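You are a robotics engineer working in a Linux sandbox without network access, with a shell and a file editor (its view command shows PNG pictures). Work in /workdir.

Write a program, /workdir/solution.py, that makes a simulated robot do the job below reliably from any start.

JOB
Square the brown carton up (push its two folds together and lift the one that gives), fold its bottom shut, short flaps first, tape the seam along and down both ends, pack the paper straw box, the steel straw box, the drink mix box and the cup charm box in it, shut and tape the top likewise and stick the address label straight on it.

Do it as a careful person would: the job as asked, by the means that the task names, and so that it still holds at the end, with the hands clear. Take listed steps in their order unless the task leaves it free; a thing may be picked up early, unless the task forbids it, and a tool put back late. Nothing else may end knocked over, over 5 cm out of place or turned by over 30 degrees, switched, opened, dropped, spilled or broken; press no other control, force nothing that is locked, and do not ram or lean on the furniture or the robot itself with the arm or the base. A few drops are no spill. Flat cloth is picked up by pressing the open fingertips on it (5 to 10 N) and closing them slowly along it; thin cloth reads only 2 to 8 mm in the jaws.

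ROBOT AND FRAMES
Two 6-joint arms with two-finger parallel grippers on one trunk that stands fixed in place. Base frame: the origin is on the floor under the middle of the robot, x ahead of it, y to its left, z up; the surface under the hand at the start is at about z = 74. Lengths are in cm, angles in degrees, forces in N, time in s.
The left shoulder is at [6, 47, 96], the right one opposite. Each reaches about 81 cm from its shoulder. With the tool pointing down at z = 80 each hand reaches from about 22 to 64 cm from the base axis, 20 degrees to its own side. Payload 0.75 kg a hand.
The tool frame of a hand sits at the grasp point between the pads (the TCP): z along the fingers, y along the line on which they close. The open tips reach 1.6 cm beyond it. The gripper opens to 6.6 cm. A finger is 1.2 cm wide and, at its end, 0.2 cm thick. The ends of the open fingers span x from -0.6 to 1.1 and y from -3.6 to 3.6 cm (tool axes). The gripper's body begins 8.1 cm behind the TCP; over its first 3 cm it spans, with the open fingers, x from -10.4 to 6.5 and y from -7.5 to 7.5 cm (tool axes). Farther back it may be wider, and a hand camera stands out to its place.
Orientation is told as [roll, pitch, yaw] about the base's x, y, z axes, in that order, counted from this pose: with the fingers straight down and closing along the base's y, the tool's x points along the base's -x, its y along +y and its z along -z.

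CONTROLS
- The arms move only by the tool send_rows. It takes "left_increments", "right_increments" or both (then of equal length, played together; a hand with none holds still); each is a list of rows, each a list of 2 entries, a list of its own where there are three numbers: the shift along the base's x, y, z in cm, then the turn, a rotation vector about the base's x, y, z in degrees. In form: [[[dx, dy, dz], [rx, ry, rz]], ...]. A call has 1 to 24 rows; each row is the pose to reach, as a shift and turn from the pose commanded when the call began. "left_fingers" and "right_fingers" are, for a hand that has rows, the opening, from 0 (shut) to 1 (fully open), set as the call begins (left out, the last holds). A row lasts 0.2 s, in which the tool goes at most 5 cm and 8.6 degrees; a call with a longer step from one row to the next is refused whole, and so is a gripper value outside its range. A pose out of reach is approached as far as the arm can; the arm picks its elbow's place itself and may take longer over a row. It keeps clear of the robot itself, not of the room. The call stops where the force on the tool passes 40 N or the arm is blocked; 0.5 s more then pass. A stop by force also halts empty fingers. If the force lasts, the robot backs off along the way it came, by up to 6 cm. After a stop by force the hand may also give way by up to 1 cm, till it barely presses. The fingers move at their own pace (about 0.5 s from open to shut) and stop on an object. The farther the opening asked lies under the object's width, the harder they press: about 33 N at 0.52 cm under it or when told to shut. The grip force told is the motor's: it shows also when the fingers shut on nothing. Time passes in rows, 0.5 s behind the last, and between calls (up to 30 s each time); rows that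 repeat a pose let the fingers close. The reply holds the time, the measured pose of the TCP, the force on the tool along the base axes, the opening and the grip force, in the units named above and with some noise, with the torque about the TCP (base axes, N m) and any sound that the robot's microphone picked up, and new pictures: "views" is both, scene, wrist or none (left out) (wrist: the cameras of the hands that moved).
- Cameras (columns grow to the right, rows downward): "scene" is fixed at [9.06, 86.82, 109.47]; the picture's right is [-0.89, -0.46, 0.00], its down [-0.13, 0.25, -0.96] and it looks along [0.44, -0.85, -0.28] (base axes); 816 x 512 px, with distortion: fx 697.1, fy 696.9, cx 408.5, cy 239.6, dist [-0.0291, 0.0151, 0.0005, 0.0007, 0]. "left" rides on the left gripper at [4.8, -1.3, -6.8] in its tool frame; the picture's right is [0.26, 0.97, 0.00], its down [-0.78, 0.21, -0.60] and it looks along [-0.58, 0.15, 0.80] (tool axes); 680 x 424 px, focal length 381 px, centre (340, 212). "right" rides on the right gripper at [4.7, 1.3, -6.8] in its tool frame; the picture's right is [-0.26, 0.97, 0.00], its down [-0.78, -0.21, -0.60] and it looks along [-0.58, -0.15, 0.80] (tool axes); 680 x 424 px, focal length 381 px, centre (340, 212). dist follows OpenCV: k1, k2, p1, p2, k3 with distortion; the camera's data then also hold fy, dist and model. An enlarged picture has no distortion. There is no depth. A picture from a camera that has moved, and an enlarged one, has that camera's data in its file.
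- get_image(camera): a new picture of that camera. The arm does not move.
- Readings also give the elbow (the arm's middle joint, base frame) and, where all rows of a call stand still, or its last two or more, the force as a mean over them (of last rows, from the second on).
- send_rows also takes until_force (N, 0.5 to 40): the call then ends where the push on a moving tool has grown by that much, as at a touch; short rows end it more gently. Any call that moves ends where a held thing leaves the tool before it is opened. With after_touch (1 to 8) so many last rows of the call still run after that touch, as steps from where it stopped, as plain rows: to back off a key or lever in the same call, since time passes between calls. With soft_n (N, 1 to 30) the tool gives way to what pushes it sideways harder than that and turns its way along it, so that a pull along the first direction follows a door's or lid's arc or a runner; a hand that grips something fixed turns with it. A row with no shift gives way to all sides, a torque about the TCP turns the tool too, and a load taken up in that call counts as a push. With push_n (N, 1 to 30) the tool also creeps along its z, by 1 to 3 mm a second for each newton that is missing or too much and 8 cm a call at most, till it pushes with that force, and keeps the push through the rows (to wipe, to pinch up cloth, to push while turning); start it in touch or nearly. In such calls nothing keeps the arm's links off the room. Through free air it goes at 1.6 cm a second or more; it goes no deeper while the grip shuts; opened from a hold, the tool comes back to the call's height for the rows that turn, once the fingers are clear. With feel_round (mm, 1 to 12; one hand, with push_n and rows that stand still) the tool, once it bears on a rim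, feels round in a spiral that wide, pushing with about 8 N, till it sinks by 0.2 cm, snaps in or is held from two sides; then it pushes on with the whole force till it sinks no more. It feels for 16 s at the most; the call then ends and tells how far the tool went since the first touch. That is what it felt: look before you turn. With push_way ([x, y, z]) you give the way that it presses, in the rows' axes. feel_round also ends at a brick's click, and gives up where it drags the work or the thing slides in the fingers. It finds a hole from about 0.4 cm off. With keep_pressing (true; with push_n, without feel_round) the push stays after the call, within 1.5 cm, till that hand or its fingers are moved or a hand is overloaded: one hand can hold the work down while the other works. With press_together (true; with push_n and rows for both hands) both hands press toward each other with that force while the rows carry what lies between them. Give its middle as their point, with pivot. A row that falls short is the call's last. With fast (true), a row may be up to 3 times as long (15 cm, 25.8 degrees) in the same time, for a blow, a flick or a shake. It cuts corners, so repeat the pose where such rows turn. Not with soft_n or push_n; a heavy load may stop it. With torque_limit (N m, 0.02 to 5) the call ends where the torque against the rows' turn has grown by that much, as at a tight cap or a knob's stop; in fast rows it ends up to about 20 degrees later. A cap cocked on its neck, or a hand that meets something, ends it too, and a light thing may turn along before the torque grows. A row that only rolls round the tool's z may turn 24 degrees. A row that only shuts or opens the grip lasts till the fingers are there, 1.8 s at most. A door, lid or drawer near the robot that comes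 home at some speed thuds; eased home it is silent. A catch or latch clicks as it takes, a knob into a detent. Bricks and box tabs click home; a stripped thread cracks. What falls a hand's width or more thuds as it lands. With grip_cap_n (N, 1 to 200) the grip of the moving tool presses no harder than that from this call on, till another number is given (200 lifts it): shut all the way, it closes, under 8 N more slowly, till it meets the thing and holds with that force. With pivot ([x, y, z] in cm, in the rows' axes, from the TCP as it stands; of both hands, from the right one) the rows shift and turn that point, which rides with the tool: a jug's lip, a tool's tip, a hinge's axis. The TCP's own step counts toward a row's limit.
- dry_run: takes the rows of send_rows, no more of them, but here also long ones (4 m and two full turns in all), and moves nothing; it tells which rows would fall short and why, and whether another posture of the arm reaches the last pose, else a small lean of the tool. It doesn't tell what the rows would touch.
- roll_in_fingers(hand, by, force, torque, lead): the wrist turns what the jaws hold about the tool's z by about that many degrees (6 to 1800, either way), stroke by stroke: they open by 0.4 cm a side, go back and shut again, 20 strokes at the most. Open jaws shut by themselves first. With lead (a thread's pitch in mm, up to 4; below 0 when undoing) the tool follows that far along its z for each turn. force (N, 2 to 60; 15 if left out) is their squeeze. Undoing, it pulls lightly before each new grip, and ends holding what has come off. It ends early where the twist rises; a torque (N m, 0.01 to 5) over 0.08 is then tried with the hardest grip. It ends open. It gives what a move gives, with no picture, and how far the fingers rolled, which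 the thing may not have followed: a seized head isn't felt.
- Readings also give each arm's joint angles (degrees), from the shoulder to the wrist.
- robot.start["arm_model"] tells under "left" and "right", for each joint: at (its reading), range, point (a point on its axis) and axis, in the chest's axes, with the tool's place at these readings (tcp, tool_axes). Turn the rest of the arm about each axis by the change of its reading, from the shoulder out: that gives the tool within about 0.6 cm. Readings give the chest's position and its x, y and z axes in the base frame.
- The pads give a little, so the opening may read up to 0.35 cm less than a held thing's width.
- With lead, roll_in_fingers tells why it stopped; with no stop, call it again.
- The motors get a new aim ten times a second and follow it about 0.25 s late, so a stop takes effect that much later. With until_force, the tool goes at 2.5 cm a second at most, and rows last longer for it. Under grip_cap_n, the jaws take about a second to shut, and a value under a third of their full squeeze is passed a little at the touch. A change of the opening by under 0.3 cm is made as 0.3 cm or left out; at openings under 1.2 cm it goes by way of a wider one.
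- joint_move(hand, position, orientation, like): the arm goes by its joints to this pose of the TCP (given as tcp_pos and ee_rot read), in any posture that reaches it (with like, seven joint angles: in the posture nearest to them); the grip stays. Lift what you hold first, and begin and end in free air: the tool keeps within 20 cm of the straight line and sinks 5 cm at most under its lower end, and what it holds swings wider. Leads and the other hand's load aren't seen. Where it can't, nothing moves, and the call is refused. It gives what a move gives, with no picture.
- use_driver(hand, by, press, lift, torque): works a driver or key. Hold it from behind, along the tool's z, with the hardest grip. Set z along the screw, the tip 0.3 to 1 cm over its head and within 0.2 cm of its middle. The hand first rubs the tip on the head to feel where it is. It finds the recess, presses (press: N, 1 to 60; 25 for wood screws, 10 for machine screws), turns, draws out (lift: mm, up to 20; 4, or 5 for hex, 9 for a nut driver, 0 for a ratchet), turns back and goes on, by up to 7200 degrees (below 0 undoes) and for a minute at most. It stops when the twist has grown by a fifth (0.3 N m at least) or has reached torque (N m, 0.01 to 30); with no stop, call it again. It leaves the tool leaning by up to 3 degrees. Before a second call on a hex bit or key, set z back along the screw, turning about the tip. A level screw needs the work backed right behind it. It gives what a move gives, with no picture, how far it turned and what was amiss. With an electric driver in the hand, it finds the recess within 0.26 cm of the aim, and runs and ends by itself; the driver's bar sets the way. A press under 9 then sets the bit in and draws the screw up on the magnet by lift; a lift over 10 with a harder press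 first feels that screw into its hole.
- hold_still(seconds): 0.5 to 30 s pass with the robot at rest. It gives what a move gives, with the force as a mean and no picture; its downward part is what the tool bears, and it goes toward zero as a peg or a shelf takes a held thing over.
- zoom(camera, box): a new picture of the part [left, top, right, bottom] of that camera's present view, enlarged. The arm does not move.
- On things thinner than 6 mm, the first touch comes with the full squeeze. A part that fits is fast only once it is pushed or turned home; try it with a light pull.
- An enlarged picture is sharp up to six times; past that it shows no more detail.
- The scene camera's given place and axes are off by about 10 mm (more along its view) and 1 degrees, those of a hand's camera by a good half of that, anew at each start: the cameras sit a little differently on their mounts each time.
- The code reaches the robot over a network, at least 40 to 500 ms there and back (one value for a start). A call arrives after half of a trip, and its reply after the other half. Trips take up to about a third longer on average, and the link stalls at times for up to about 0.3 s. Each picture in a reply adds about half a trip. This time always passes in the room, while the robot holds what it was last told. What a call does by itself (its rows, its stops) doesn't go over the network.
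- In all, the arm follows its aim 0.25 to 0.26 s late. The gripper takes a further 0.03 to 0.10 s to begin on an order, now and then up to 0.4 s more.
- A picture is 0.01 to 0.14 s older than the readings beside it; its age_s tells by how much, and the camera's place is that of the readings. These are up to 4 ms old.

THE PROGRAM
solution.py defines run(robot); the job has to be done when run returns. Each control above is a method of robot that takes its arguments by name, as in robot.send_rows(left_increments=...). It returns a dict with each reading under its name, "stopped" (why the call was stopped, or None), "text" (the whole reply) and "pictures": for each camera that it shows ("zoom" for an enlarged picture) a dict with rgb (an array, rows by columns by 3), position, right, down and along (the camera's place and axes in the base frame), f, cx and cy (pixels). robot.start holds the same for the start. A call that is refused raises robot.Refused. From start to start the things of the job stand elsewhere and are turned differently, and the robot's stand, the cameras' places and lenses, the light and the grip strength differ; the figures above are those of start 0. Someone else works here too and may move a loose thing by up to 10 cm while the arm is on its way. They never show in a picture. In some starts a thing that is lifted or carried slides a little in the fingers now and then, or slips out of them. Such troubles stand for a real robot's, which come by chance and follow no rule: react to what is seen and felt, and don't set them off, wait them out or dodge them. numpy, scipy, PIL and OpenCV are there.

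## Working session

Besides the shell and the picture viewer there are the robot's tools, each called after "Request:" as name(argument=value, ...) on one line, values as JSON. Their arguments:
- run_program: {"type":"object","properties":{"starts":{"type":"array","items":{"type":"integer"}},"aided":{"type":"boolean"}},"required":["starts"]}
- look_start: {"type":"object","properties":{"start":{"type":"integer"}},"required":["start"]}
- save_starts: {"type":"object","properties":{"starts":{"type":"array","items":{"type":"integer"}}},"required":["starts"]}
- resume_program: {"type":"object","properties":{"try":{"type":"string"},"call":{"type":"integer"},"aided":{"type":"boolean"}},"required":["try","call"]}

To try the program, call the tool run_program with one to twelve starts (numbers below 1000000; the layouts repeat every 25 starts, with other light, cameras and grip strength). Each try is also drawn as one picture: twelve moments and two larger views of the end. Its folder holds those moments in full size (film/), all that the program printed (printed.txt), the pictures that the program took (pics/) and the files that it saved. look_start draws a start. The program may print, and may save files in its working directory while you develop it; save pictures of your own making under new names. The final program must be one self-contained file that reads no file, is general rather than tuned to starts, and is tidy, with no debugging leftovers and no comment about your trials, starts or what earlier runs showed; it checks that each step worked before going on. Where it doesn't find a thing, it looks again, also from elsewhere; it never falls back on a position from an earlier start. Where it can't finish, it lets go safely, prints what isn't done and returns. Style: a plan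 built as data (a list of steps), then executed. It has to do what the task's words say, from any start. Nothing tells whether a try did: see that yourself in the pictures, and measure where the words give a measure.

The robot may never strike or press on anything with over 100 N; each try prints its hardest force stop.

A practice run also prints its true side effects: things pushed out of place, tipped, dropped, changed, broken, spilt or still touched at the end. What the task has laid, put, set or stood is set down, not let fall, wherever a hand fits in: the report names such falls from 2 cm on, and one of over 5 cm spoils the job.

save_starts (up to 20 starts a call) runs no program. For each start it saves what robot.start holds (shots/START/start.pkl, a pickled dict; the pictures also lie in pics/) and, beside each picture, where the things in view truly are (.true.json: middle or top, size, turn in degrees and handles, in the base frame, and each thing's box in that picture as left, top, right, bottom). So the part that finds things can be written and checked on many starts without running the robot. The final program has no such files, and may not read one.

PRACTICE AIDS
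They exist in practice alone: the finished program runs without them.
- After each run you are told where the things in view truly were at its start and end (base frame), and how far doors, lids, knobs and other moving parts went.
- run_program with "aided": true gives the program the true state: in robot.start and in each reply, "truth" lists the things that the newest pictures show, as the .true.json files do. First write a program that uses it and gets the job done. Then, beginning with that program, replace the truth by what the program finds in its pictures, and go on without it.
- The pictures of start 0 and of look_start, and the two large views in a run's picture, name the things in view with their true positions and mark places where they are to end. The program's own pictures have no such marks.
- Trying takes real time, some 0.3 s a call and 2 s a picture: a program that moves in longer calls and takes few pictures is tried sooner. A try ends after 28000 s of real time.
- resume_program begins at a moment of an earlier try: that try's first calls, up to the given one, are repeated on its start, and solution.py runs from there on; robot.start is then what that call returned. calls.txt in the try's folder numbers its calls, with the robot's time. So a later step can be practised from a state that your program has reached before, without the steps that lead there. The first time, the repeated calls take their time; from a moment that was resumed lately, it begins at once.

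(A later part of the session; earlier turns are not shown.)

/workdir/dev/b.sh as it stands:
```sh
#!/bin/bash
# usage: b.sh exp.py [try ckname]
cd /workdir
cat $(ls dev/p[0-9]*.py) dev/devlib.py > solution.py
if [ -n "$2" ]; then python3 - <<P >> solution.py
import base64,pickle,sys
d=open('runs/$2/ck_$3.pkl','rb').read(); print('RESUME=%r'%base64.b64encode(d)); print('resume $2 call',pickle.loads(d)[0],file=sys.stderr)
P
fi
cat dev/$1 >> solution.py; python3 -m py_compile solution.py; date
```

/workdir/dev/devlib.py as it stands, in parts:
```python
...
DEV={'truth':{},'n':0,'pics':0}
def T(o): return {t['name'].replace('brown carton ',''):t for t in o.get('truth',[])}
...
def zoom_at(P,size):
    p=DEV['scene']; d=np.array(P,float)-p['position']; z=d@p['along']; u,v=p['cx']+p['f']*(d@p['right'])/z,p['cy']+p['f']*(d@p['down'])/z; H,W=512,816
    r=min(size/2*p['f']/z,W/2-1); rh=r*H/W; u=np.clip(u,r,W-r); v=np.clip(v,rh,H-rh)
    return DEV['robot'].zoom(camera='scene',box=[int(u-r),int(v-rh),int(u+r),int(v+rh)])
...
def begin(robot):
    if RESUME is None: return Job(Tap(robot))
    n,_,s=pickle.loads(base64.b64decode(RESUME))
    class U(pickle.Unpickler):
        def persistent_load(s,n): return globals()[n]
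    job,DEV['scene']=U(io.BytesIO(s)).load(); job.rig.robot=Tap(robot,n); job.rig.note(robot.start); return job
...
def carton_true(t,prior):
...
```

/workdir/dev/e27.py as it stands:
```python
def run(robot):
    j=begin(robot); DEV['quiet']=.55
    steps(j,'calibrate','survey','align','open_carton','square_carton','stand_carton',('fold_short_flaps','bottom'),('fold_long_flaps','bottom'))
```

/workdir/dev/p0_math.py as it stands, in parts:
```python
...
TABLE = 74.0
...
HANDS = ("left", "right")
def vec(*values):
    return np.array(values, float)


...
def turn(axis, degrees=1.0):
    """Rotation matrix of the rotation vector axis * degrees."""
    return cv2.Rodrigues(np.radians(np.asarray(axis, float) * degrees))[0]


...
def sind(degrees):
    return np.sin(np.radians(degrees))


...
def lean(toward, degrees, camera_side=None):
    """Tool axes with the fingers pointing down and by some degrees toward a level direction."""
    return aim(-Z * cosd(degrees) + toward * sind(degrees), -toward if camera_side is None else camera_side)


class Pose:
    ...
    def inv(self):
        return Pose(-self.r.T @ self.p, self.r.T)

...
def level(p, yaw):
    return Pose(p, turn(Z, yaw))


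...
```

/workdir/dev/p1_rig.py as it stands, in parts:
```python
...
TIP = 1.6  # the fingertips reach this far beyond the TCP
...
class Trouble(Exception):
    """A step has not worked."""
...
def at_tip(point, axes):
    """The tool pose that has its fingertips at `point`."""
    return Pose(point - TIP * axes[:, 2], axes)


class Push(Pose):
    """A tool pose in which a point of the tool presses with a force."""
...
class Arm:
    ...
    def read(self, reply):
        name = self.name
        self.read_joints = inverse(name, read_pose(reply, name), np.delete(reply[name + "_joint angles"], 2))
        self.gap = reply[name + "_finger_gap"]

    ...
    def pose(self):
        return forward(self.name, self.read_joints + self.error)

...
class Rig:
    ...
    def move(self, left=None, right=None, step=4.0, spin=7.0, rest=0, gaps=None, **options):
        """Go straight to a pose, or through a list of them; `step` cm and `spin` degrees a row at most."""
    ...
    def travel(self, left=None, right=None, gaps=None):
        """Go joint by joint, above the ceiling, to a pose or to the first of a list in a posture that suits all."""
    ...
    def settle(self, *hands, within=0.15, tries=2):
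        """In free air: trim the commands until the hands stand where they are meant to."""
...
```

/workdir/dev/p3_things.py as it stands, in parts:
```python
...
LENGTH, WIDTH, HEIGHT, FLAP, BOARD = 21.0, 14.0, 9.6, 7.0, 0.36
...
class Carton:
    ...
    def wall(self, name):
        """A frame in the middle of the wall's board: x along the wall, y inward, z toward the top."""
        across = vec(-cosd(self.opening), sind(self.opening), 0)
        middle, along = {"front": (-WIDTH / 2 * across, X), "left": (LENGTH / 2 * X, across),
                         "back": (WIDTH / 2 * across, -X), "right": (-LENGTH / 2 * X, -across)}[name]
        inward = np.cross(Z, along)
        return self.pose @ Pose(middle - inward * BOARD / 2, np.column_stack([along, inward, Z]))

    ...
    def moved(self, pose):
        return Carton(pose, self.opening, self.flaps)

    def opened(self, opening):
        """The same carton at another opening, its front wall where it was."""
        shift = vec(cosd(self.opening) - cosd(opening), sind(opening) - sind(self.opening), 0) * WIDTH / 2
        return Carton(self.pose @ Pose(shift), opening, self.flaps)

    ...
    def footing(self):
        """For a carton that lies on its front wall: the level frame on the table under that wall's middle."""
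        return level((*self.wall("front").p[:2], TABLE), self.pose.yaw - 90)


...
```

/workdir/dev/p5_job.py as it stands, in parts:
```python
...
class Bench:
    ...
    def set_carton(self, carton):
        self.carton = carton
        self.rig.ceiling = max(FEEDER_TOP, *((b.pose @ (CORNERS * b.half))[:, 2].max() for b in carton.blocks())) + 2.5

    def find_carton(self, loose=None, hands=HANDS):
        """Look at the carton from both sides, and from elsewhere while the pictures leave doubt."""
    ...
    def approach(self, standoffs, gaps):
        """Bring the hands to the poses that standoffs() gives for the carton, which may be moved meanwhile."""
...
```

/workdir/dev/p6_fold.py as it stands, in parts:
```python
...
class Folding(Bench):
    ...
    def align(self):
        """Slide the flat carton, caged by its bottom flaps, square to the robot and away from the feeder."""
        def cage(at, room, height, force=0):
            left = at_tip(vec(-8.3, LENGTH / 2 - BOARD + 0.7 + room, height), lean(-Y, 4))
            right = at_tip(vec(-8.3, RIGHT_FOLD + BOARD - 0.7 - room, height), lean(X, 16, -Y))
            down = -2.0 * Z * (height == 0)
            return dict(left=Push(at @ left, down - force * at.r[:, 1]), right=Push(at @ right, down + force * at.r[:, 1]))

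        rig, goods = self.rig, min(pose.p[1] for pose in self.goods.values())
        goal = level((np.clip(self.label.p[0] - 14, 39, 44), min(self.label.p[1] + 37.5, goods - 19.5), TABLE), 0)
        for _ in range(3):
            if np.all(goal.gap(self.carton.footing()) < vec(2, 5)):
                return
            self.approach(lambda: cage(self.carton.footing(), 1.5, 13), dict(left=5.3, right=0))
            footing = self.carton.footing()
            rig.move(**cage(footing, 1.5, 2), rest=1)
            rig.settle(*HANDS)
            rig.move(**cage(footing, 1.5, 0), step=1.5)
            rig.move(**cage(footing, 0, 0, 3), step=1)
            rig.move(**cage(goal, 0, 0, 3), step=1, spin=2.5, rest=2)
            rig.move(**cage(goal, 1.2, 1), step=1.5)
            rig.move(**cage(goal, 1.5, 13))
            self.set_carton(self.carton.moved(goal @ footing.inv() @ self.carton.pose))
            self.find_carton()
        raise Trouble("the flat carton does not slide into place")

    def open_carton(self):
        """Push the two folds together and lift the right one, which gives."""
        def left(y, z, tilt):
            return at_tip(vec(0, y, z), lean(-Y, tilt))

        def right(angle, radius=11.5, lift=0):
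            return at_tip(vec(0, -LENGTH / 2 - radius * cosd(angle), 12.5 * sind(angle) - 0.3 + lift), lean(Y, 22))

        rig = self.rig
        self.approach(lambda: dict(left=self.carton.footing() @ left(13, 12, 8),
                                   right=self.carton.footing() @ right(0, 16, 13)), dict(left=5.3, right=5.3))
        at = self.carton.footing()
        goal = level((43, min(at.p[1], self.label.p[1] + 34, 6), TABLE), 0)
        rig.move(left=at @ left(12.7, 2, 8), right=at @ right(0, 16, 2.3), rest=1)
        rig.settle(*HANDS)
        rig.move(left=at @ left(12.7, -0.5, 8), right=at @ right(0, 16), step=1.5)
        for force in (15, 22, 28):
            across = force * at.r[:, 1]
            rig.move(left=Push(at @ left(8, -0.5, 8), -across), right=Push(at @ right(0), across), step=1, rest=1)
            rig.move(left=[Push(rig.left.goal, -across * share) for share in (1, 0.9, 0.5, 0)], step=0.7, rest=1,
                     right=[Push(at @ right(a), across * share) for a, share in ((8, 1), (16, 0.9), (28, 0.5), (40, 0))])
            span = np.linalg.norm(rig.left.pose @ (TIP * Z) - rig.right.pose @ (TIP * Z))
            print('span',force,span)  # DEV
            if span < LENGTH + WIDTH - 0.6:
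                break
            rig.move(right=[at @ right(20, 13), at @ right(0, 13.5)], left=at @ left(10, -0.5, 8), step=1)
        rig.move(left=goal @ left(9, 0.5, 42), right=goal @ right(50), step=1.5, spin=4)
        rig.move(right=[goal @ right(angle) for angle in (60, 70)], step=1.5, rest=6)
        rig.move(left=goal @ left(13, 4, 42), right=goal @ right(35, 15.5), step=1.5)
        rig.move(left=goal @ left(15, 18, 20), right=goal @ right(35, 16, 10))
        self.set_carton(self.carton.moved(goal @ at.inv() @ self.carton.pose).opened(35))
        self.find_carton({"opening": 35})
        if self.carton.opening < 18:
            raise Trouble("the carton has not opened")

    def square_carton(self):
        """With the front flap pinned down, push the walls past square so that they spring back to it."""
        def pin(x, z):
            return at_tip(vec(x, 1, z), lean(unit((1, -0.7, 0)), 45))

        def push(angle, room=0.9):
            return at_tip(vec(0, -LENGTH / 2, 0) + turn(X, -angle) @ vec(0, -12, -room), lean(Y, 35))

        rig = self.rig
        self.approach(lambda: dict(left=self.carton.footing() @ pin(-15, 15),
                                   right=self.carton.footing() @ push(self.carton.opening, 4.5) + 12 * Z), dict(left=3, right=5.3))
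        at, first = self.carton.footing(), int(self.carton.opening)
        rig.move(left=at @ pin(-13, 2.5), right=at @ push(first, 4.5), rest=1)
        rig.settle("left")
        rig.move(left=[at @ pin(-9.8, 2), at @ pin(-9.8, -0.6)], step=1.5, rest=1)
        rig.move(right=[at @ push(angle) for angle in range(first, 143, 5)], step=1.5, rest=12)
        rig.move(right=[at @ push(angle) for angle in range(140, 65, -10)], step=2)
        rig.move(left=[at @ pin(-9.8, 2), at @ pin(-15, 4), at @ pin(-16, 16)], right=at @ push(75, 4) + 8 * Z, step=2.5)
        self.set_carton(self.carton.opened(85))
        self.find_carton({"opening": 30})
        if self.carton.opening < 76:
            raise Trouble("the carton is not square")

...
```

```bash
cd /workdir && cat > dev/e28.py <<'E'
def run(robot):
    j=begin(robot); rig=j.rig; at=j.carton.footing()
    def left(F,tilt,y=10.9,z=0): return Push(at@at_tip(vec(0,y,z+1.1*sind(tilt)),lean(-Y,tilt)),vec(0,-F,-3*(z==0)))
    def right(F,tilt,y=-24.6,z=0.0): return Push(at@at_tip(vec(0,y,z+1.1*sind(tilt)),lean(Y,tilt)),vec(0,F,0))
    def show():
        c=carton_true(T(zoom_at(j.carton.pose.p,55)),j.carton); W=c.wall('front')
        return ' %.1f/%.1f'%(c.opening,np.degrees(np.arcsin(-W.r[2,0])))
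    rig.travel(left=left(0,8,13,12),right=right(0,22,-27,12),gaps=dict(left=5.3,right=5.3))
    for tl in (8,18,24,30):
        s=f'{tl}:'
        for tr in (10,17,24,32):
            rig.move(left=left(0,tl,12,1),right=right(0,tr,-25.7,1),rest=1); rig.settle(*HANDS)
            rig.move(left=left(0,tl,11.6),right=right(0,tr,-25.3),step=1.5); rig.move(left=left(20,tl),right=right(20,tr),step=1,rest=1)
            rig.move(right=right(20,tr,z=.9),step=.5,rest=3); s+=f' | {tr}'+show()
            rig.move(right=right(20,tr),step=.5,rest=1); rig.move(left=left(0,tl),right=right(0,tr)); rig.move(left=left(0,tl,12,.3),right=right(0,tr,-25.7,.3),rest=1); s+=show()
        print(s)
E
dev/b.sh e28.py 057_start20 align
```

```text
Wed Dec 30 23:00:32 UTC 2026resume 057_start20 call 89
```

Request:
resume_program(try="057_start20", call=89, aided=true)

```text
start 20: the program ran to its end; ended at 414 s after 172 calls; force stops 0; side effects: parcel back is still touched; parcel back bottom is still touched; picture: runs/059_start20/film.png
truly, at the start (base frame, cm): brown carton middle [46.5, -1.9, 74.2], turned -72.0 degrees; paper straw box middle [40.4, 41.0, 76.0], turned 16.0 degrees; brown carton inside top [42.5, -3.2, 81.3], turned -72.0 degrees; steel straw box middle [42.4, 34.1, 75.6], turned 16.0 degrees; drink mix box middle [49.4, 28.4, 76.2], turned 16.0 degrees; cup charm box middle [39.4, 25.6, 75.9], turned 16.0 degrees; address label middle [54.4, -32.0, 81.5], turned -90.0 degrees; brown carton front bottom flap middle [38.5, -4.5, 74.2], turned to 0.0 degrees (shut 90.0, open 0.0); brown carton left bottom flap middle [37.8, -1.0, 74.8], turned to 0.0 degrees (shut 90.0, open 0.0); brown carton back bottom flap middle [42.8, -17.8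, 75.1], turned to 0.0 degrees (shut 90.0, open 0.0); white goods tray middle [42.4, 34.0, 74.6], turned -74.0 degrees; brown carton left wall middle [45.4, 1.4, 74.8], turned to 2.0 degrees (shut 90.0, open 0.0); brown carton back wall middle [50.8, -15.3, 75.1], turned to 178.0 degrees (shut 90.0, open 0.0); brown carton left top flap middle [53.1, 3.8, 74.8], turned to 0.0 degrees (shut 90.0, open 0.0); brown carton front top flap middle [54.5, 0.6, 74.2], turned to 0.0 degrees (shut 90.0, open 0.0); brown carton back top flap middle [58.8, -12.7, 75.1], turned to 0.0 degrees (shut 90.0, open 0.0)
truly, at the end (base frame, cm): brown carton middle [47.4, 0.0, 74.5], turned -100.0 degrees; paper straw box middle [40.4, 41.0, 76.0], turned 16.0 degrees; brown carton inside top [43.2, 0.5, 81.7], turned -100.0 degrees; steel straw box middle [42.4, 34.1, 75.6], turned 16.0 degrees; drink mix box middle [49.4, 28.4, 76.2], turned 16.0 degrees; cup charm box middle [39.4, 25.6, 75.9], turned 16.0 degrees; address label middle [54.4, -32.0, 81.5], turned -90.0 degrees; brown carton right wall middle [44.2, -17.3, 74.2], turned to 2.0 degrees (shut 90.0, open 0.0); brown carton right bottom flap middle [36.4, -15.8, 74.2], turned to 0.0 degrees (shut 90.0, open 0.0); brown carton back wall middle [44.8, -13.8, 74.9], turned to 178.0 degrees (shut 90.0, open 0.0); brown carton back bottom flap middle [36.6, -12.3, 74.9], turned to 0.4 degrees (shut 90.0, open 0.0); brown carton left bottom flap middle [40.2, 4.8, 75.3], turned to 0.3 degrees (shut 90.0, open 0.0); brown carton back top flap middle [53.1, -15.3, 74.9], turned to -0.0 degrees (shut 90.0, open 0.0); white goods tray middle [42.4, 34.0, 74.6], turned -74.0 degrees; brown carton left wall middle [48.0, 3.4, 75.3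], turned to 2.0 degrees (shut 90.0, open 0.0); brown carton front bottom flap middle [39.1, 1.5, 74.5], turned to 0.0 degrees (shut 90.0, open 0.0)
truly, parts that move: brown carton front bottom flap turns from 90 (shut) to 0 (open) degrees: 0 at the start, 0 to 0 on the way, 0 at the end; brown carton left bottom flap turns from 90 (shut) to 0 (open) degrees: 0 at the start, 0 to 0.4 on the way, 0.3 at the end; brown carton back bottom flap turns from 90 (shut) to 0 (open) degrees: 0 at the start, 0 to 0.5 on the way, 0.4 at the end; brown carton left wall turns from 90 (shut) to 0 (open) degrees: 2 at the start, 2 to 5.6 on the way, 2 at the end; brown carton back wall turns from 90 (shut) to 0 (open) degrees: 178 at the start, 174.4 to 178 on the way, 178 at the end; brown carton left top flap turns from 90 (shut) to 0 (open) degrees: 0 at the start, 0 to 0 on the way, 0 at the end; brown carton front top flap turns from 90 (shut) to 0 (open) degrees: 0 at the start, 0 to 0 on the way, 0 at the end; brown carton back top flap turns from 90 (shut) to 0 (open) degrees: 0 at the start, 0 to 0 on the way, -0 at the end
8: | 10 2.0/1.1 2.0/-0.1 | 17 5.3/-0.1 2.0/-0.1 | 24 5.6/0.0 2.0/-0.1 | 32 2.0/-0.1 2.0/-2.0
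18: | 10 2.0/-0.1 2.0/-2.0 | 17 2.0/-0.1 2.0/-2.0 | 24 2.0/-0.1 2.0/-2.0 | 32 2.0/-0.1 2.0/-2.0
24: | 10 2.0/-0.1 2.0/-2.0 | 17 2.0/-0.1 2.0/-2.0 | 24 2.0/-0.1 2.0/-2.0 | 32 2.0/-0.1 2.0/-2.0
30: | 10 2.0/-0.1 2.0/-2.0 | 17 2.0/-0.1 2.0/-2.0 | 24 2.0/-0.1 2.0/-2.0 | 32 2.0/-0.1 2.0/-2.0
```

```bash
cd /workdir && cat > dev/e28.py <<'E'
def run(robot):
    j=begin(robot); rig=j.rig; at=j.carton.footing(); S={}
    def left(F,tilt,y=10.9,z=0): return Push(at@at_tip(vec(0,y,z+1.1*sind(tilt)),lean(-Y,tilt)),vec(0,-F,-3*(z==0)))
    def right(F,tilt,y=-24.6,z=0.0): return Push(at@at_tip(vec(0,y,z+1.1*sind(tilt)),lean(Y,tilt)),vec(0,F,0))
    def show():
        S['c']=c=carton_true(T(zoom_at(j.carton.pose.p,55)),j.carton); W=c.wall('front')
        return ' %.1f/%.1f'%(c.opening,np.degrees(np.arcsin(-W.r[2,0])))
    rig.travel(left=left(0,8,13,12),right=right(0,22,-27,12),gaps=dict(left=5.3,right=5.3))
    for tl in (2,8,14,20,25):
        s=f'{tl}:'
        for F,tr in ((14,14),(14,18),(14,22),(14,25),(24,14),(24,18),(24,22),(24,25)):
            rig.move(left=left(0,tl,12.5,1),right=right(0,tr,-26.2,1),rest=1); rig.settle(*HANDS)
            rig.move(left=left(0,tl,11.6),right=right(0,tr,-25.3),step=1.5); rig.move(left=left(F,tl),right=right(F,tr),step=1,rest=1)
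            rig.move(right=right(F,tr,z=1),step=.5,rest=3); s+=f' | {F},{tr}'+show()
            rig.move(right=right(F,tr),step=.5,rest=1); rig.move(left=[left(0,tl),left(0,tl,12.5,.3)],right=[right(0,tr),right(0,tr,-26.2,.3)],rest=1)
            f=S['c'].footing(); at=level((at.p[0],f.p[1]-.15,TABLE),0)
        print(s,f.p.round(1))
E
dev/b.sh e28.py 057_start20 align
```

```text
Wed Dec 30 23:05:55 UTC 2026resume 057_start20 call 89
```

Request:
resume_program(try="057_start20", call=89, aided=true)

```text
start 20: the program crashed; ended at 302 s after 76 calls; force stops 1, the hardest at 40 N; side effects: parcel back bottom is still touched; picture: runs/060_start20/film.png
truly, at the start (base frame, cm): brown carton middle [46.5, -1.9, 74.2], turned -72.0 degrees; paper straw box middle [40.4, 41.0, 76.0], turned 16.0 degrees; brown carton inside top [42.5, -3.2, 81.3], turned -72.0 degrees; steel straw box middle [42.4, 34.1, 75.6], turned 16.0 degrees; drink mix box middle [49.4, 28.4, 76.2], turned 16.0 degrees; cup charm box middle [39.4, 25.6, 75.9], turned 16.0 degrees; address label middle [54.4, -32.0, 81.5], turned -90.0 degrees; brown carton front bottom flap middle [38.5, -4.5, 74.2], turned to 0.0 degrees (shut 90.0, open 0.0); brown carton left bottom flap middle [37.8, -1.0, 74.8], turned to 0.0 degrees (shut 90.0, open 0.0); brown carton back bottom flap middle [42.8, -17.8, 75.1], turned to 0.0 degrees (shut 90.0, open 0.0); white goods tray middle [42.4, 34.0, 74.6], turned -74.0 degrees; brown carton left wall middle [45.4, 1.4, 74.8], turned to 2.0 degrees (shut 90.0, open 0.0); brown carton back wall middle [50.8, -15.3, 75.1], turned to 178.0 degrees (shut 90.0, open 0.0); brown carton left top flap middle [53.1, 3.8, 74.8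], turned to 0.0 degrees (shut 90.0, open 0.0); brown carton front top flap middle [54.5, 0.6, 74.2], turned to 0.0 degrees (shut 90.0, open 0.0); brown carton back top flap middle [58.8, -12.7, 75.1], turned to 0.0 degrees (shut 90.0, open 0.0)
truly, at the end (base frame, cm): brown carton middle [25.0, -26.8, 74.5], turned -30.0 degrees; paper straw box middle [40.4, 41.0, 76.0], turned 16.0 degrees; brown carton inside top [23.1, -30.5, 81.7], turned -30.0 degrees; steel straw box middle [42.4, 34.1, 75.6], turned 16.0 degrees; drink mix box middle [49.4, 28.4, 76.2], turned 16.0 degrees; cup charm box middle [39.4, 25.6, 75.9], turned 16.0 degrees; address label middle [54.4, -32.0, 81.5], turned -90.0 degrees; brown carton back wall middle [37.1, -33.8, 74.9], turned to 178.0 degrees (shut 90.0, open 0.0); brown carton back bottom flap middle [32.9, -41.0, 74.9], turned to 0.4 degrees (shut 90.0, open 0.0); red tape gun middle [46.5, -48.8, 76.9], turned 5.0 degrees; brown carton right top flap middle [44.1, -28.6, 74.2], turned to 0.0 degrees (shut 90.0, open 0.0); brown carton back top flap middle [41.3, -26.5, 74.9], turned to 0.0 degrees (shut 90.0, open 0.0); label feeder middle [57.0, -32.0, 77.7], turned -90.0 degrees; brown carton front top flap middle [29.2, -19.5, 74.5], turned to -0.0 degrees (shut 90.0, open 0.0); brown carton front bottom flap middle [20.8, -34.0, 74.6], turned to 0.3 degrees (shut 90.0, open 0.0); brown carton left top flap middle [26.0, -18.1, 75.3], turned to 0.5 degrees (shut 90.0, open 0.0)
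truly, parts that move: brown carton front bottom flap turns from 90 (shut) to 0 (open) degrees: 0 at the start, 0 to 0.3 on the way, 0.3 at the end; brown carton left bottom flap turns from 90 (shut) to 0 (open) degrees: 0 at the start, 0 to 0.4 on the way, 0.3 at the end; brown carton back bottom flap turns from 90 (shut) to 0 (open) degrees: 0 at the start, -0.1 to 0.5 on the way, 0.4 at the end; brown carton left wall turns from 90 (shut) to 0 (open) degrees: 2 at the start, 2 to 2 on the way, 2 at the end; brown carton back wall turns from 90 (shut) to 0 (open) degrees: 178 at the start, 178 to 178 on the way, 178 at the end; brown carton left top flap turns from 90 (shut) to 0 (open) degrees: 0 at the start, 0 to 0.5 on the way, 0.5 at the end; brown carton front top flap turns from 90 (shut) to 0 (open) degrees: 0 at the start, 0 to 0 on the way, -0 at the end; brown carton back top flap turns from 90 (shut) to 0 (open) degrees: 0 at the start, 0 to 0 on the way, 0 at the end
2: | 14,14 2.0/1.5 | 14,18 2.0/1.5 | 14,22 2.0/1.1 | 14,25 2.0/-0.1 | 24,14 2.0/-0.0 | 24,18 2.0/-0.0 | 24,22 2.0/-0.0 | 24,25 2.0/-0.0 [ 27.3 -14.2  74. ]
   >> #165 stopped in row 2 (right hand): the force on the tool passed its limit at 40 N (the readings are from after the stop); the commanded pose is now the measured one
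Traceback (most recent call last):
  File "solution.py", line 1262, in run
    rig.move(left=left(0,tl,11.6),right=right(0,tr,-25.3),step=1.5); rig.move(left=left(F,tl),right=right(F,tr),step=1,rest=1)
                                                                     ~~~~~~~~^^^^^^^^^^^^^^^^^^^^^^^^^^^^^^^^^^^^^^^^^^^^^^^^^
  File "solution.py", line 344, in move
    raise Trouble(f"a move was stopped: {stopped}")
<run_path>.Trouble: a move was stopped: stopped in row 2 (right hand): the force on the tool passed its limit at 40 N (the readings are from after the stop); the commanded pose is now the measured one
```

```bash
cd /workdir && cat > dev/e28.py <<'E'
def run(robot):
    j=begin(robot); rig=j.rig; at=j.carton.footing(); S={}
    def hand(s,F,tilt,room,z):
        rev=tilt<0; tilt=abs(tilt); to=-s*Y
        y=(10.5 if s>0 else -24.5)+s*(room+(1.1 if rev else .3))
        return Push(at@at_tip(vec(0,y,z+(0 if rev else 1.1*sind(tilt))),lean(to,tilt,to if rev else -to)),to*F-4*Z*(z==0))
    both=lambda F,room,zl=0,zr=0: dict(left=hand(1,F,tl,room,zl),right=hand(-1,F,tr,room,zr))
    def show():
        S['c']=c=carton_true(T(zoom_at(j.carton.pose.p,55)),j.carton); W=c.wall('front')
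        return ' %.1f/%.1f'%(c.opening,np.degrees(np.arcsin(-W.r[2,0])))
    for TL,TR in (((14,19,22),(12,17,21)),((-8,-12,-16,-22),(12,17,21)),((-8,-12,-16,-22),(-6,-12,-18))):
        tl,tr=TL[0],TR[0]; rig.move(left=rig.left.goal+12*Z,right=rig.right.goal+12*Z); rig.travel(**both(0,2,12,12),gaps=dict(left=5.3,right=5.3)); print(rig.left.joints.round(),rig.right.joints.round())
        for tl in TL:
            s=f'{tl}:'
            for tr in TR:
                rig.move(**both(0,2,1,1),rest=1); rig.settle(*HANDS)
                rig.move(**both(0,1),step=1.5); rig.move(**both(20,0),step=1,rest=1)
                span=np.linalg.norm(rig.left.pose@(TIP*Z)-rig.right.pose@(TIP*Z)); s+=f' | {tr} {span:.1f}'
                rig.move(**both(20,0,0,1.2),step=.5,rest=3); s+=show()
                rig.move(**both(20,0),step=.5,rest=1); rig.move(**both(0,0)); rig.move(**both(0,2,.3,.3),rest=1)
                f=S['c'].footing(); at=level((at.p[0],f.p[1]-.15,TABLE),0)
                if abs(f.yaw)>6: print(s,'moved'); return
            print(s,f.p.round(1))
E
dev/b.sh e28.py 057_start20 align
```

```text
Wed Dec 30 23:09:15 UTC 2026resume 057_start20 call 89
```

Request:
resume_program(try="057_start20", call=89, aided=true)

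```text
start 20: the program ran to its end; ended at 661 s after 330 calls; force stops 0; side effects: parcel tray is still touched; picture: runs/061_start20/film.png
truly, at the start (base frame, cm): brown carton middle [46.5, -1.9, 74.2], turned -72.0 degrees; paper straw box middle [40.4, 41.0, 76.0], turned 16.0 degrees; brown carton inside top [42.5, -3.2, 81.3], turned -72.0 degrees; steel straw box middle [42.4, 34.1, 75.6], turned 16.0 degrees; drink mix box middle [49.4, 28.4, 76.2], turned 16.0 degrees; cup charm box middle [39.4, 25.6, 75.9], turned 16.0 degrees; address label middle [54.4, -32.0, 81.5], turned -90.0 degrees; brown carton front bottom flap middle [38.5, -4.5, 74.2], turned to 0.0 degrees (shut 90.0, open 0.0); brown carton left bottom flap middle [37.8, -1.0, 74.8], turned to 0.0 degrees (shut 90.0, open 0.0); brown carton back bottom flap middle [42.8, -17.8, 75.1], turned to 0.0 degrees (shut 90.0, open 0.0); white goods tray middle [42.4, 34.0, 74.6], turned -74.0 degrees; brown carton left wall middle [45.4, 1.4, 74.8], turned to 2.0 degrees (shut 90.0, open 0.0); brown carton back wall middle [50.8, -15.3, 75.1], turned to 178.0 degrees (shut 90.0, open 0.0); brown carton left top flap middle [53.1, 3.8, 74.8], turned to 0.0 degrees (shut 90.0, open 0.0); brown carton front top flap middle [54.5, 0.6, 74.2], turned to 0.0 degrees (shut 90.0, open 0.0); brown carton back top flap middle [58.8, -12.7, 75.1], turned to 0.0 degrees (shut 90.0, open 0.0)
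truly, at the end (base frame, cm): brown carton middle [55.7, 8.3, 74.2], turned -89.0 degrees; paper straw box middle [41.1, 42.3, 76.0], turned 14.0 degrees; brown carton inside top [51.5, 8.3, 81.4], turned -89.0 degrees; steel straw box middle [42.9, 35.4, 75.6], turned 14.0 degrees; drink mix box middle [49.8, 29.5, 76.2], turned 14.0 degrees; cup charm box middle [39.9, 27.6, 75.9], turned 10.0 degrees; address label middle [54.4, -32.0, 81.5], turned -90.0 degrees; brown carton right bottom flap middle [48.1, -9.3, 74.4], turned to 0.3 degrees (shut 90.0, open 0.0); brown carton left bottom flap middle [47.7, 11.7, 74.9], turned to -1.0 degrees (shut 90.0, open 0.0); white goods tray middle [43.0, 35.5, 74.6], turned -76.0 degrees; brown carton back bottom flap middle [47.6, -5.8, 75.1], turned to 0.1 degrees (shut 90.0, open 0.0); brown carton front bottom flap middle [47.4, 8.2, 74.2], turned to -0.0 degrees (shut 90.0, open 0.0); brown carton left wall middle [55.7, 11.8, 74.8], turned to 2.0 degrees (shut 90.0, open 0.0); label feeder middle [57.0, -32.0, 77.7], turned -90.0 degrees; brown carton back wall middle [56.0, -5.7, 75.1], turned to 178.0 degrees (shut 90.0, open 0.0); brown carton left top flap middle [63.7, 12.0, 74.8], turned to 0.0 degrees (shut 90.0, open 0.0)
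truly, parts that move: brown carton front bottom flap turns from 90 (shut) to 0 (open) degrees: 0 at the start, -0.4 to 0.5 on the way, -0 at the end; brown carton left bottom flap turns from 90 (shut) to 0 (open) degrees: 0 at the start, -1.4 to 0.4 on the way, -1 at the end; brown carton back bottom flap turns from 90 (shut) to 0 (open) degrees: 0 at the start, -0.9 to 0.5 on the way, 0.1 at the end; brown carton left wall turns from 90 (shut) to 0 (open) degrees: 2 at the start, 2 to 7 on the way, 2 at the end; brown carton back wall turns from 90 (shut) to 0 (open) degrees: 178 at the start, 173 to 178 on the way, 178 at the end; brown carton left top flap turns from 90 (shut) to 0 (open) degrees: 0 at the start, 0 to 0 on the way, 0 at the end; brown carton front top flap turns from 90 (shut) to 0 (open) degrees: 0 at the start, 0 to 0 on the way, 0 at the end; brown carton back top flap turns from 90 (shut) to 0 (open) degrees: 0 at the start, 0 to 0 on the way, 0 at the end
[ 34.  21.  99.  15.  54. -65.] [ 32.  17. 104.  13.  53. -65.]
14: | 12 35.5 2.0/2.4 | 17 35.4 2.0/1.8 | 21 35.4 2.1/1.7 [42.6  5.4 74. ]
19: | 12 35.2 2.0/1.7 | 17 35.2 2.0/1.9 | 21 35.2 5.2/0.9 [43.5  5.2 74. ]
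22: | 12 34.4 2.0/1.9 | 17 35.1 2.0/1.5 | 21 34.3 2.0/2.1 [44.4  5.7 74. ]
[ 36.  21.  97.   8.  57. 122.] [ 31.  18. 103.  13.  54. -66.]
-8: | 12 35.8 2.0/2.4 | 17 35.8 5.5/0.4 | 21 35.8 2.0/2.1 [45.8  5.6 74. ]
-12: | 12 35.8 2.0/2.8 | 17 35.8 2.0/2.0 | 21 35.8 2.0/1.9 [47.9  6.  74. ]
-16: | 12 35.8 2.0/2.1 | 17 35.6 2.0/1.1 | 21 35.4 2.0/2.4 [49.5  6.6 74. ]
-22: | 12 35.3 2.0/2.4 | 17 35.1 2.4/1.6 | 21 35.2 2.3/2.5 [51.4  6.8 74. ]
[ 34.  20.  99.   8.  56. 120.] [ 34.  20.  99.   6.  58. 121.]
-8: | -6 35.9 2.0/2.3 | -12 35.9 2.0/1.9 | -18 35.9 2.0/1.7 [52.6  6.6 74. ]
-12: | -6 35.9 2.0/2.6 | -12 35.7 2.0/3.3 | -18 35.8 2.0/2.3 [54.1  7.  74. ]
-16: | -6 35.9 2.0/2.5 | -12 35.8 2.0/3.0 | -18 35.7 5.9/0.5 [55.3  7.8 74. ]
-22: | -6 35.8 7.0/0.2 | -12 34.1 2.0/-0.0 | -18 34.2 2.0/-0.0 [55.7  8.3 74. ]
```

```bash
cd /workdir && python3 - <<'E'
p='/workdir/dev/e28.py'; s=open(p).read()
s=s[:s.index("    for TL,TR in")]+'''    tl,tr=8,22; rig.travel(**both(0,2,12,12),gaps=dict(left=5.3,right=5.3)); x0=at.p[0]
    for F in (18,26):
      for tl0,tr0 in ((3,20),(8,22),(13,20),(17,22),(8,12)):
        tl,tr=tl0,tr0; s=f'{F} {tl} {tr}:'
        rig.move(**both(0,2,1,1),rest=1); rig.settle(*HANDS)
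        rig.move(**both(0,1),step=1.5); rig.move(**both(F,0),step=1,rest=1)
        rig.move(**both(F,0,0,1.5),step=.5,rest=1); s+=show()
        for tr in (30,24,18,12,6):
            if S['c'].opening>4: break
            rig.move(**both(F,0,0,1.5),spin=1.2,rest=1); s+=f' r{tr}'+show()
        tr=tr0; rig.move(**both(F,0,0,1.5),spin=2)
        for tl in (0,8,14,20):
            if S['c'].opening>4: break
            rig.move(**both(F,0,0,1.5),spin=1.2,rest=1); s+=f' l{tl}'+show()
        rig.move(**both(F,0),step=.5,rest=1); rig.move(**both(0,0)); rig.move(**both(0,2,.3,.3),rest=1)
        f=S['c'].footing(); at=level((f.p[0],f.p[1]-.15,TABLE),0); print(s)
        if abs(f.yaw)>6: print('moved'); return
'''
open(p,'w').write(s)
E
dev/b.sh e28.py 057_start20 align
```

```text
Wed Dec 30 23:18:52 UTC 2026resume 057_start20 call 89
```

Request:
resume_program(try="057_start20", call=89, aided=true)

```text
start 20: the program ran to its end; ended at 506 s after 228 calls; force stops 0; side effects: none; picture: runs/062_start20/film.png
truly, at the start (base frame, cm): brown carton middle [46.5, -1.9, 74.2], turned -72.0 degrees; paper straw box middle [40.4, 41.0, 76.0], turned 16.0 degrees; brown carton inside top [42.5, -3.2, 81.3], turned -72.0 degrees; steel straw box middle [42.4, 34.1, 75.6], turned 16.0 degrees; drink mix box middle [49.4, 28.4, 76.2], turned 16.0 degrees; cup charm box middle [39.4, 25.6, 75.9], turned 16.0 degrees; address label middle [54.4, -32.0, 81.5], turned -90.0 degrees; brown carton front bottom flap middle [38.5, -4.5, 74.2], turned to 0.0 degrees (shut 90.0, open 0.0); brown carton left bottom flap middle [37.8, -1.0, 74.8], turned to 0.0 degrees (shut 90.0, open 0.0); brown carton back bottom flap middle [42.8, -17.8, 75.1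], turned to 0.0 degrees (shut 90.0, open 0.0); white goods tray middle [42.4, 34.0, 74.6], turned -74.0 degrees; brown carton left wall middle [45.4, 1.4, 74.8], turned to 2.0 degrees (shut 90.0, open 0.0); brown carton back wall middle [50.8, -15.3, 75.1], turned to 178.0 degrees (shut 90.0, open 0.0); brown carton left top flap middle [53.1, 3.8, 74.8], turned to 0.0 degrees (shut 90.0, open 0.0); brown carton front top flap middle [54.5, 0.6, 74.2], turned to 0.0 degrees (shut 90.0, open 0.0); brown carton back top flap middle [58.8, -12.7, 75.1], turned to 0.0 degrees (shut 90.0, open 0.0)
truly, at the end (base frame, cm): brown carton middle [46.5, 4.3, 74.2], turned -89.0 degrees; paper straw box middle [40.4, 41.0, 76.0], turned 16.0 degrees; brown carton inside top [42.3, 4.2, 81.3], turned -89.0 degrees; steel straw box middle [42.4, 34.1, 75.6], turned 16.0 degrees; drink mix box middle [49.4, 28.4, 76.2], turned 16.0 degrees; cup charm box middle [39.4, 25.6, 75.9], turned 16.0 degrees; address label middle [54.4, -32.0, 81.5], turned -90.0 degrees; brown carton right wall middle [46.9, -13.2, 74.4], turned to 2.0 degrees (shut 90.0, open 0.0); brown carton left wall middle [46.4, 7.8, 74.8], turned to 2.0 degrees (shut 90.0, open 0.0); brown carton right bottom flap middle [38.9, -13.4, 74.4], turned to -0.0 degrees (shut 90.0, open 0.0); brown carton left bottom flap middle [38.4, 7.6, 74.8], turned to 0.2 degrees (shut 90.0, open 0.0); brown carton left top flap middle [54.4, 8.0, 74.8], turned to 0.0 degrees (shut 90.0, open 0.0); brown carton back wall middle [46.8, -9.7, 75.1], turned to 178.0 degrees (shut 90.0, open 0.0); label feeder middle [57.0, -32.0, 77.7], turned -90.0 degrees; brown carton back bottom flap middle [38.4, -9.9, 75.0], turned to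 0.4 degrees (shut 90.0, open 0.0); brown carton front bottom flap middle [38.1, 4.1, 74.2], turned to 0.0 degrees (shut 90.0, open 0.0)
truly, parts that move: brown carton front bottom flap turns from 90 (shut) to 0 (open) degrees: 0 at the start, 0 to 0.1 on the way, 0 at the end; brown carton left bottom flap turns from 90 (shut) to 0 (open) degrees: 0 at the start, 0 to 0.4 on the way, 0.2 at the end; brown carton back bottom flap turns from 90 (shut) to 0 (open) degrees: 0 at the start, 0 to 0.5 on the way, 0.4 at the end; brown carton left wall turns from 90 (shut) to 0 (open) degrees: 2 at the start, 2 to 9.8 on the way, 2 at the end; brown carton back wall turns from 90 (shut) to 0 (open) degrees: 178 at the start, 170.2 to 178 on the way, 178 at the end; brown carton left top flap turns from 90 (shut) to 0 (open) degrees: 0 at the start, 0 to 0 on the way, 0 at the end; brown carton front top flap turns from 90 (shut) to 0 (open) degrees: 0 at the start, 0 to 0.4 on the way, 0.3 at the end; brown carton back top flap turns from 90 (shut) to 0 (open) degrees: 0 at the start, 0 to 0.1 on the way, 0.1 at the end
18 3 20: 2.0/2.6 r30 2.0/3.5 r24 2.0/3.4 r18 2.0/3.4 r12 2.0/3.0 r6 2.0/2.7 l0 2.0/3.0 l8 2.0/3.0 l14 2.0/3.0 l20 2.0/2.7
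18 8 22: 2.0/2.9 r30 2.0/-0.1 r24 2.0/-0.1 r18 2.0/-0.1 r12 2.0/-0.1 r6 2.0/-0.1 l0 2.0/-0.1 l8 2.0/-0.1 l14 2.0/-0.1 l20 2.0/-0.1
18 13 20: 2.0/2.9 r30 2.0/4.0 r24 2.0/3.7 r18 2.0/3.7 r12 2.0/3.0 r6 2.0/2.8 l0 2.0/3.1 l8 2.0/3.1 l14 2.0/3.2 l20 2.0/3.2
18 17 22: 2.0/3.4 r30 2.0/4.5 r24 2.0/3.7 r18 2.0/3.7 r12 2.0/3.4 r6 2.0/3.0 l0 2.0/3.3 l8 2.1/3.4 l14 2.1/3.4 l20 2.1/3.2
18 8 12: 2.0/2.5 r30 2.0/3.8 r24 2.0/3.7 r18 2.0/3.9 r12 2.0/3.3 r6 2.0/3.0 l0 2.0/3.4 l8 2.0/3.5 l14 2.0/3.7 l20 2.1/3.2
26 3 20: 2.0/2.7 r30 2.0/3.2 r24 2.1/3.1 r18 2.1/3.3 r12 2.1/2.7 r6 2.1/2.4 l0 8.9/0.1
26 8 22: 9.7/0.1
26 13 20: 2.0/2.0 r30 8.6/0.3
26 17 22: 7.5/-0.1
26 8 12: 2.0/2.7 r30 2.0/4.2 r24 2.0/3.9 r18 2.0/4.2 r12 2.0/3.6 r6 2.0/3.3 l0 2.0/3.7 l8 2.0/3.6 l14 2.1/3.5 l20 2.1/3.5
```

```bash
cd /workdir && python3 - <<'E'
p='/workdir/dev/p6_fold.py'; s=open(p).read()
old=s[s.index("    def open_carton(self):"):s.index("    def square_carton(self):")]
new='''    def open_carton(self):
        """Push the two folds together and lift the right one, which gives once the fingers lie flush on the folds."""
        def left(force, tilt, room=0.0, lift=0.0):
            tips = at_tip(vec(0, LENGTH / 2 + 0.3 + room, lift + 1.1 * sind(tilt)), lean(-Y, tilt))
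            return Push(at @ tips, at.r @ vec(0, -force, -3 * (lift == 0)))

        def right(force, tilt, angle=0.0, room=0.0, lift=0.0):
            fold = vec(0, -LENGTH / 2, lift + 1.1 * sind(tilt)) + turn(X, -angle) @ vec(0, -WIDTH - 0.2 - room, 0)
            return Push(at @ at_tip(fold, lean(Y, tilt)), at.r @ vec(0, force, -3 * (angle == lift == 0)))

        def standoffs():
            nonlocal at
            at = self.carton.footing()
            return dict(left=left(0, 10, 2, 12), right=right(0, 22, 0, 2, 12))

        def span():
            return np.linalg.norm(rig.left.pose @ (TIP * Z) - rig.right.pose @ (TIP * Z))

        rig, at = self.rig, None
        self.approach(standoffs, dict(left=5.3, right=5.3))
        before = at
        rig.move(left=left(0, 10, 1.8, 1.5), right=right(0, 22, 0, 1.8, 1.5), rest=1)
        rig.settle(*HANDS)
        rig.move(left=left(0, 10, 1.5), right=right(0, 22, 0, 1.5), step=1.5)
        for force, tilt in [(30, 12), (33, 6), (33, 16), (35, 10)]:
            rig.move(left=[left(0, tilt), left(force, tilt)], right=[right(0, 22), right(force, 22)], step=1, rest=1)
            flat = span()
            if flat < LENGTH + WIDTH - 0.4:
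                raise Trouble("a fingertip has slid over a fold")
            rig.move(left=[left(force, tilt + change) for change in (0, 3, -5, 0)], step=0.5, spin=1.2,
                     right=[right(force, 22 + change, angle) for change, angle in ((0, 6), (4, 7), (-5, 8), (0, 10))])
            rig.move(left=left(14, tilt), right=[right(22, 22, 20), right(14, 22, 38)], step=0.8, rest=1)
            print('span',force,flat,span())  # DEV
            if span() < flat - 0.9:
                break
            rig.move(left=[left(10, tilt), left(0, tilt, 1)], right=[right(10, 22, 1), right(0, 22, 0, 1)], step=1)
        else:
            raise Trouble("the carton has not opened")
        at = level((43, min(at.p[1], self.label.p[1] + 34, 6), TABLE), 0)
        rig.move(left=left(11, 42, 0, 0.1), right=right(11, 22, 48, 0, -0.8), step=1.5, spin=4)
        rig.move(right=[right(11, 22, angle, 0, -1.2) for angle in (60, 70)], step=1.5, rest=6)
        rig.move(left=left(0, 42, 2.5, 3), right=right(0, 22, 35, 2), step=1.5)
        rig.move(left=left(0, 20, 4.5, 17), right=right(0, 22, 35, 2.5, 10))
        self.set_carton(self.carton.moved(at @ before.inv() @ self.carton.pose).opened(35))
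        self.find_carton({"opening": 35})
        if self.carton.opening < 18:
            raise Trouble("the carton has not stayed open")

'''
s=s.replace(old,new)
open(p,'w').write(s)
p='/workdir/dev/p6_fold.py'; s=open(p).read()
s=s.replace("rig.move(**cage(footing, 0, 0, 3), step=1)","rig.move(**cage(footing, 0, 0, 8), step=1)").replace("cage(goal, 0, 0, 3)","cage(goal, 0, 0, 8)").replace("down = -2.0 * Z","down = -1.0 * Z")
open(p,'w').write(s)
E
dev/b.sh e27.py
```

```text
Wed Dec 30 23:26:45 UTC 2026
```

Request:
run_program(starts=[6,9], aided=true)

```text
start 6: the program ran to its end; ended at 164 s after 82 calls; force stops 0; side effects: none; picture: runs/063_start6/film.png
truly, at the start (base frame, cm): brown carton middle [46.4, 9.2, 74.2], turned -80.0 degrees; paper straw box middle [45.8, 50.0, 76.0], turned -7.0 degrees; brown carton inside top [42.3, 8.4, 81.3], turned -80.0 degrees; steel straw box middle [44.9, 42.8, 75.6], turned -7.0 degrees; drink mix box middle [49.2, 34.8, 76.2], turned -7.0 degrees; cup charm box middle [38.9, 36.1, 75.9], turned -7.0 degrees; address label middle [54.4, -22.0, 81.5], turned -90.0 degrees; red tape gun middle [44.9, -39.5, 76.9], turned 5.0 degrees; white goods tray middle [44.9, 42.7, 74.6], turned -97.0 degrees; brown carton left bottom flap middle [37.9, 11.2, 74.8], turned to 0.0 degrees (shut 90.0, open 0.0); brown carton left wall middle [45.8, 12.6, 74.8], turned to 2.0 degrees (shut 90.0, open 0.0); brown carton front bottom flap middle [38.2, 7.7, 74.2], turned to 0.0 degrees (shut 90.0, open 0.0); brown carton left top flap middle [53.7, 14.0, 74.8], turned to 0.0 degrees (shut 90.0, open 0.0); brown carton front top flap middle [54.7, 10.6, 74.2], turned to 0.0 degrees (shut 90.0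, open 0.0)
truly, at the end (base frame, cm): brown carton middle [41.3, 12.8, 74.2], turned -89.0 degrees; paper straw box middle [45.8, 50.0, 76.0], turned -7.0 degrees; brown carton inside top [37.1, 12.7, 81.3], turned -89.0 degrees; steel straw box middle [44.9, 42.8, 75.6], turned -7.0 degrees; drink mix box middle [49.2, 34.8, 76.2], turned -7.0 degrees; cup charm box middle [38.9, 36.1, 75.9], turned -7.0 degrees; address label middle [54.4, -22.0, 81.5], turned -90.0 degrees; brown carton back wall middle [41.5, -1.2, 75.1], turned to 178.0 degrees (shut 90.0, open 0.0); brown carton left wall middle [41.2, 16.3, 74.8], turned to 2.0 degrees (shut 90.0, open 0.0); brown carton back bottom flap middle [33.1, -1.4, 75.0], turned to 0.4 degrees (shut 90.0, open 0.0); brown carton left top flap middle [49.2, 16.4, 74.8], turned to 0.0 degrees (shut 90.0, open 0.0); brown carton left bottom flap middle [33.2, 16.2, 74.8], turned to 0.4 degrees (shut 90.0, open 0.0); brown carton back top flap middle [49.9, -1.1, 75.1], turned to 0.0 degrees (shut 90.0, open 0.0); brown carton front top flap middle [49.7, 12.9, 74.2], turned to 0.0 degrees (shut 90.0, open 0.0); brown carton front bottom flap middle [32.9, 12.6, 74.2], turned to 0.0 degrees (shut 90.0, open 0.0); white goods tray middle [44.9, 42.7, 74.6], turned -97.0 degrees
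truly, parts that move: brown carton left bottom flap turns from 90 (shut) to 0 (open) degrees: 0 at the start, 0 to 0.4 on the way, 0.4 at the end; brown carton left wall turns from 90 (shut) to 0 (open) degrees: 2 at the start, 2 to 2 on the way, 2 at the end; brown carton front bottom flap turns from 90 (shut) to 0 (open) degrees: 0 at the start, 0 to 0 on the way, 0 at the end; brown carton left top flap turns from 90 (shut) to 0 (open) degrees: 0 at the start, 0 to 0 on the way, 0 at the end; brown carton front top flap turns from 90 (shut) to 0 (open) degrees: 0 at the start, 0 to 0 on the way, 0 at the end; brown carton back bottom flap turns from 90 (shut) to 0 (open) degrees: 0 at the start, 0 to 0.4 on the way, 0.4 at the end; brown carton back wall turns from 90 (shut) to 0 (open) degrees: 178 at the start, 178 to 178 on the way, 178 at the end; brown carton back top flap turns from 90 (shut) to 0 (open) degrees: 0 at the start, 0 to 0 on the way, 0 at the end
== calibrate
== survey
drink mix box #50 sup=0.02 p=[58.  26.7 76.2] yaw=-41.9  err=[ 8.8 -8.1  0. ] -34.9
drink mix box #52 sup=0.42 p=[49.2 35.1 76.2] yaw=-0.6  err=[0.  0.3 0. ] 6.4
== align
carton #72 sup=0.98 p=[41.1  8.5 74.6] yaw=89 ez=0.00 o=2  ERR=[ 0.1  0.3 -0. ][-0.  0.  0.] o0 
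== open_carton
TROUBLE a fingertip has slid over a fold
  true end #82 p=[41.4  5.8 74.6] yaw=91 ez=-0.00 o=2

start 9: the program ran to its end; ended at 222 s after 93 calls; force stops 1, the hardest at 41 N; side effects: parcel label feed is still touched; picture: runs/063_start9/film.png
truly, at the start (base frame, cm): brown carton middle [42.4, -5.9, 74.2], turned -82.0 degrees; paper straw box middle [46.2, 36.5, 76.0], turned -7.0 degrees; brown carton inside top [38.3, -6.5, 81.3], turned -82.0 degrees; steel straw box middle [45.3, 29.3, 75.6], turned -7.0 degrees; drink mix box middle [49.5, 21.3, 76.2], turned -7.0 degrees; cup charm box middle [39.2, 22.6, 75.9], turned -7.0 degrees; address label middle [51.0, -36.4, 81.5], turned -93.0 degrees; white goods tray middle [45.2, 29.2, 74.6], turned -97.0 degrees; brown carton left bottom flap middle [34.0, -3.6, 74.8], turned to 0.0 degrees (shut 90.0, open 0.0); brown carton front bottom flap middle [34.1, -7.1, 74.2], turned to 0.0 degrees (shut 90.0, open 0.0); brown carton back bottom flap middle [36.1, -20.9, 75.1], turned to 0.0 degrees (shut 90.0, open 0.0); brown carton left wall middle [41.9, -2.4, 74.8], turned to 2.0 degrees (shut 90.0, open 0.0); brown carton left top flap middle [49.8, -1.3, 74.8], turned to 0.0 degrees (shut 90.0, open 0.0); brown carton right bottom flap middle [37.0, -24.4, 74.4], turned to -0.0 degrees (shut 90.0, open 0.0); brown carton back wall middle [44.4, -19.8, 75.1], turned to 178.0 degrees (shut 90.0, open 0.0); brown carton front top flap middle [50.7, -4.7, 74.2], turned to 0.0 degrees (shut 90.0, open 0.0)
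truly, at the end (base frame, cm): brown carton middle [43.5, -1.9, 74.2], turned -90.0 degrees; brown carton inside top [39.3, -1.9, 81.3], turned -90.0 degrees; steel straw box middle [45.3, 29.3, 75.6], turned -7.0 degrees; drink mix box middle [49.5, 21.3, 76.2], turned -7.0 degrees; cup charm box middle [39.2, 22.6, 75.9], turned -7.0 degrees; address label middle [51.0, -36.4, 81.5], turned -93.0 degrees; brown carton left bottom flap middle [35.5, 2.5, 77.9], turned to 0.4 degrees (shut 90.0, open 0.0); brown carton front bottom flap middle [35.2, -1.9, 74.2], turned to 0.3 degrees (shut 90.0, open 0.0); brown carton right wall middle [43.6, -18.6, 77.6], turned to 28.6 degrees (shut 90.0, open 0.0); brown carton right top flap middle [51.6, -18.6, 77.6], turned to 0.0 degrees (shut 90.0, open 0.0); brown carton right bottom flap middle [35.6, -18.6, 77.5], turned to -0.1 degrees (shut 90.0, open 0.0); brown carton back wall middle [43.6, -14.2, 81.3], turned to 151.4 degrees (shut 90.0, open 0.0); label feeder middle [53.6, -36.5, 77.7], turned -93.0 degrees; brown carton back top flap middle [52.0, -14.1, 81.3], turned to 0.0 degrees (shut 90.0, open 0.0); brown carton left wall middle [43.5, 2.6, 77.9], turned to 28.6 degrees (shut 90.0, open 0.0); brown carton back bottom flap middle [35.2, -14.2, 81.2], turned to 0.5 degrees (shut 90.0, open 0.0)
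truly, parts that move: brown carton left bottom flap turns from 90 (shut) to 0 (open) degrees: 0 at the start, 0 to 0.4 on the way, 0.4 at the end; brown carton front bottom flap turns from 90 (shut) to 0 (open) degrees: 0 at the start, 0 to 0.3 on the way, 0.3 at the end; brown carton back bottom flap turns from 90 (shut) to 0 (open) degrees: 0 at the start, 0 to 0.5 on the way, 0.5 at the end; brown carton left wall turns from 90 (shut) to 0 (open) degrees: 2 at the start, 2 to 77.4 on the way, 28.6 at the end; brown carton left top flap turns from 90 (shut) to 0 (open) degrees: 0 at the start, 0 to 0 on the way, 0 at the end; brown carton right bottom flap turns from 90 (shut) to 0 (open) degrees: -0 at the start, -0.1 to -0 on the way, -0.1 at the end; brown carton back wall turns from 90 (shut) to 0 (open) degrees: 178 at the start, 102.7 to 178 on the way, 151.4 at the end; brown carton front top flap turns from 90 (shut) to 0 (open) degrees: 0 at the start, 0 to 0.2 on the way, 0.2 at the end
== calibrate
== survey
paper straw box #47 sup=0.38 p=[45.7 36.9 76. ] yaw=-4.6  err=[-0.5  0.4  0. ] 2.4
== align
carton #67 sup=0.91 p=[40.4 -5.7 74.6] yaw=88 ez=0.00 o=2  ERR=[-0.5  0.2 -0. ][-0. -0. -0.] o0 
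== open_carton
span 30 35.2218857074881 32.94551982992912
carton #86 sup=0.83 p=[43.  -7.9 77.7] yaw=90 ez=0.00 o=28  ERR=[-0.5  0.1 -0. ][-0.  0. -0.] o-0 
== square_carton
   >> #92 stopped in row 5 (right hand): the force on the tool passed its limit at 41 N (the readings are from after the stop); the commanded pose is now the measured one
TROUBLE a move was stopped: stopped in row 5 (right hand): the force on the tool passed its limit at 41 N (the readings are from after the stop); the commanded pose is now the measured one
  true end #93 p=[43.6 -8.  77.7] yaw=90 ez=0.00 o=29
```

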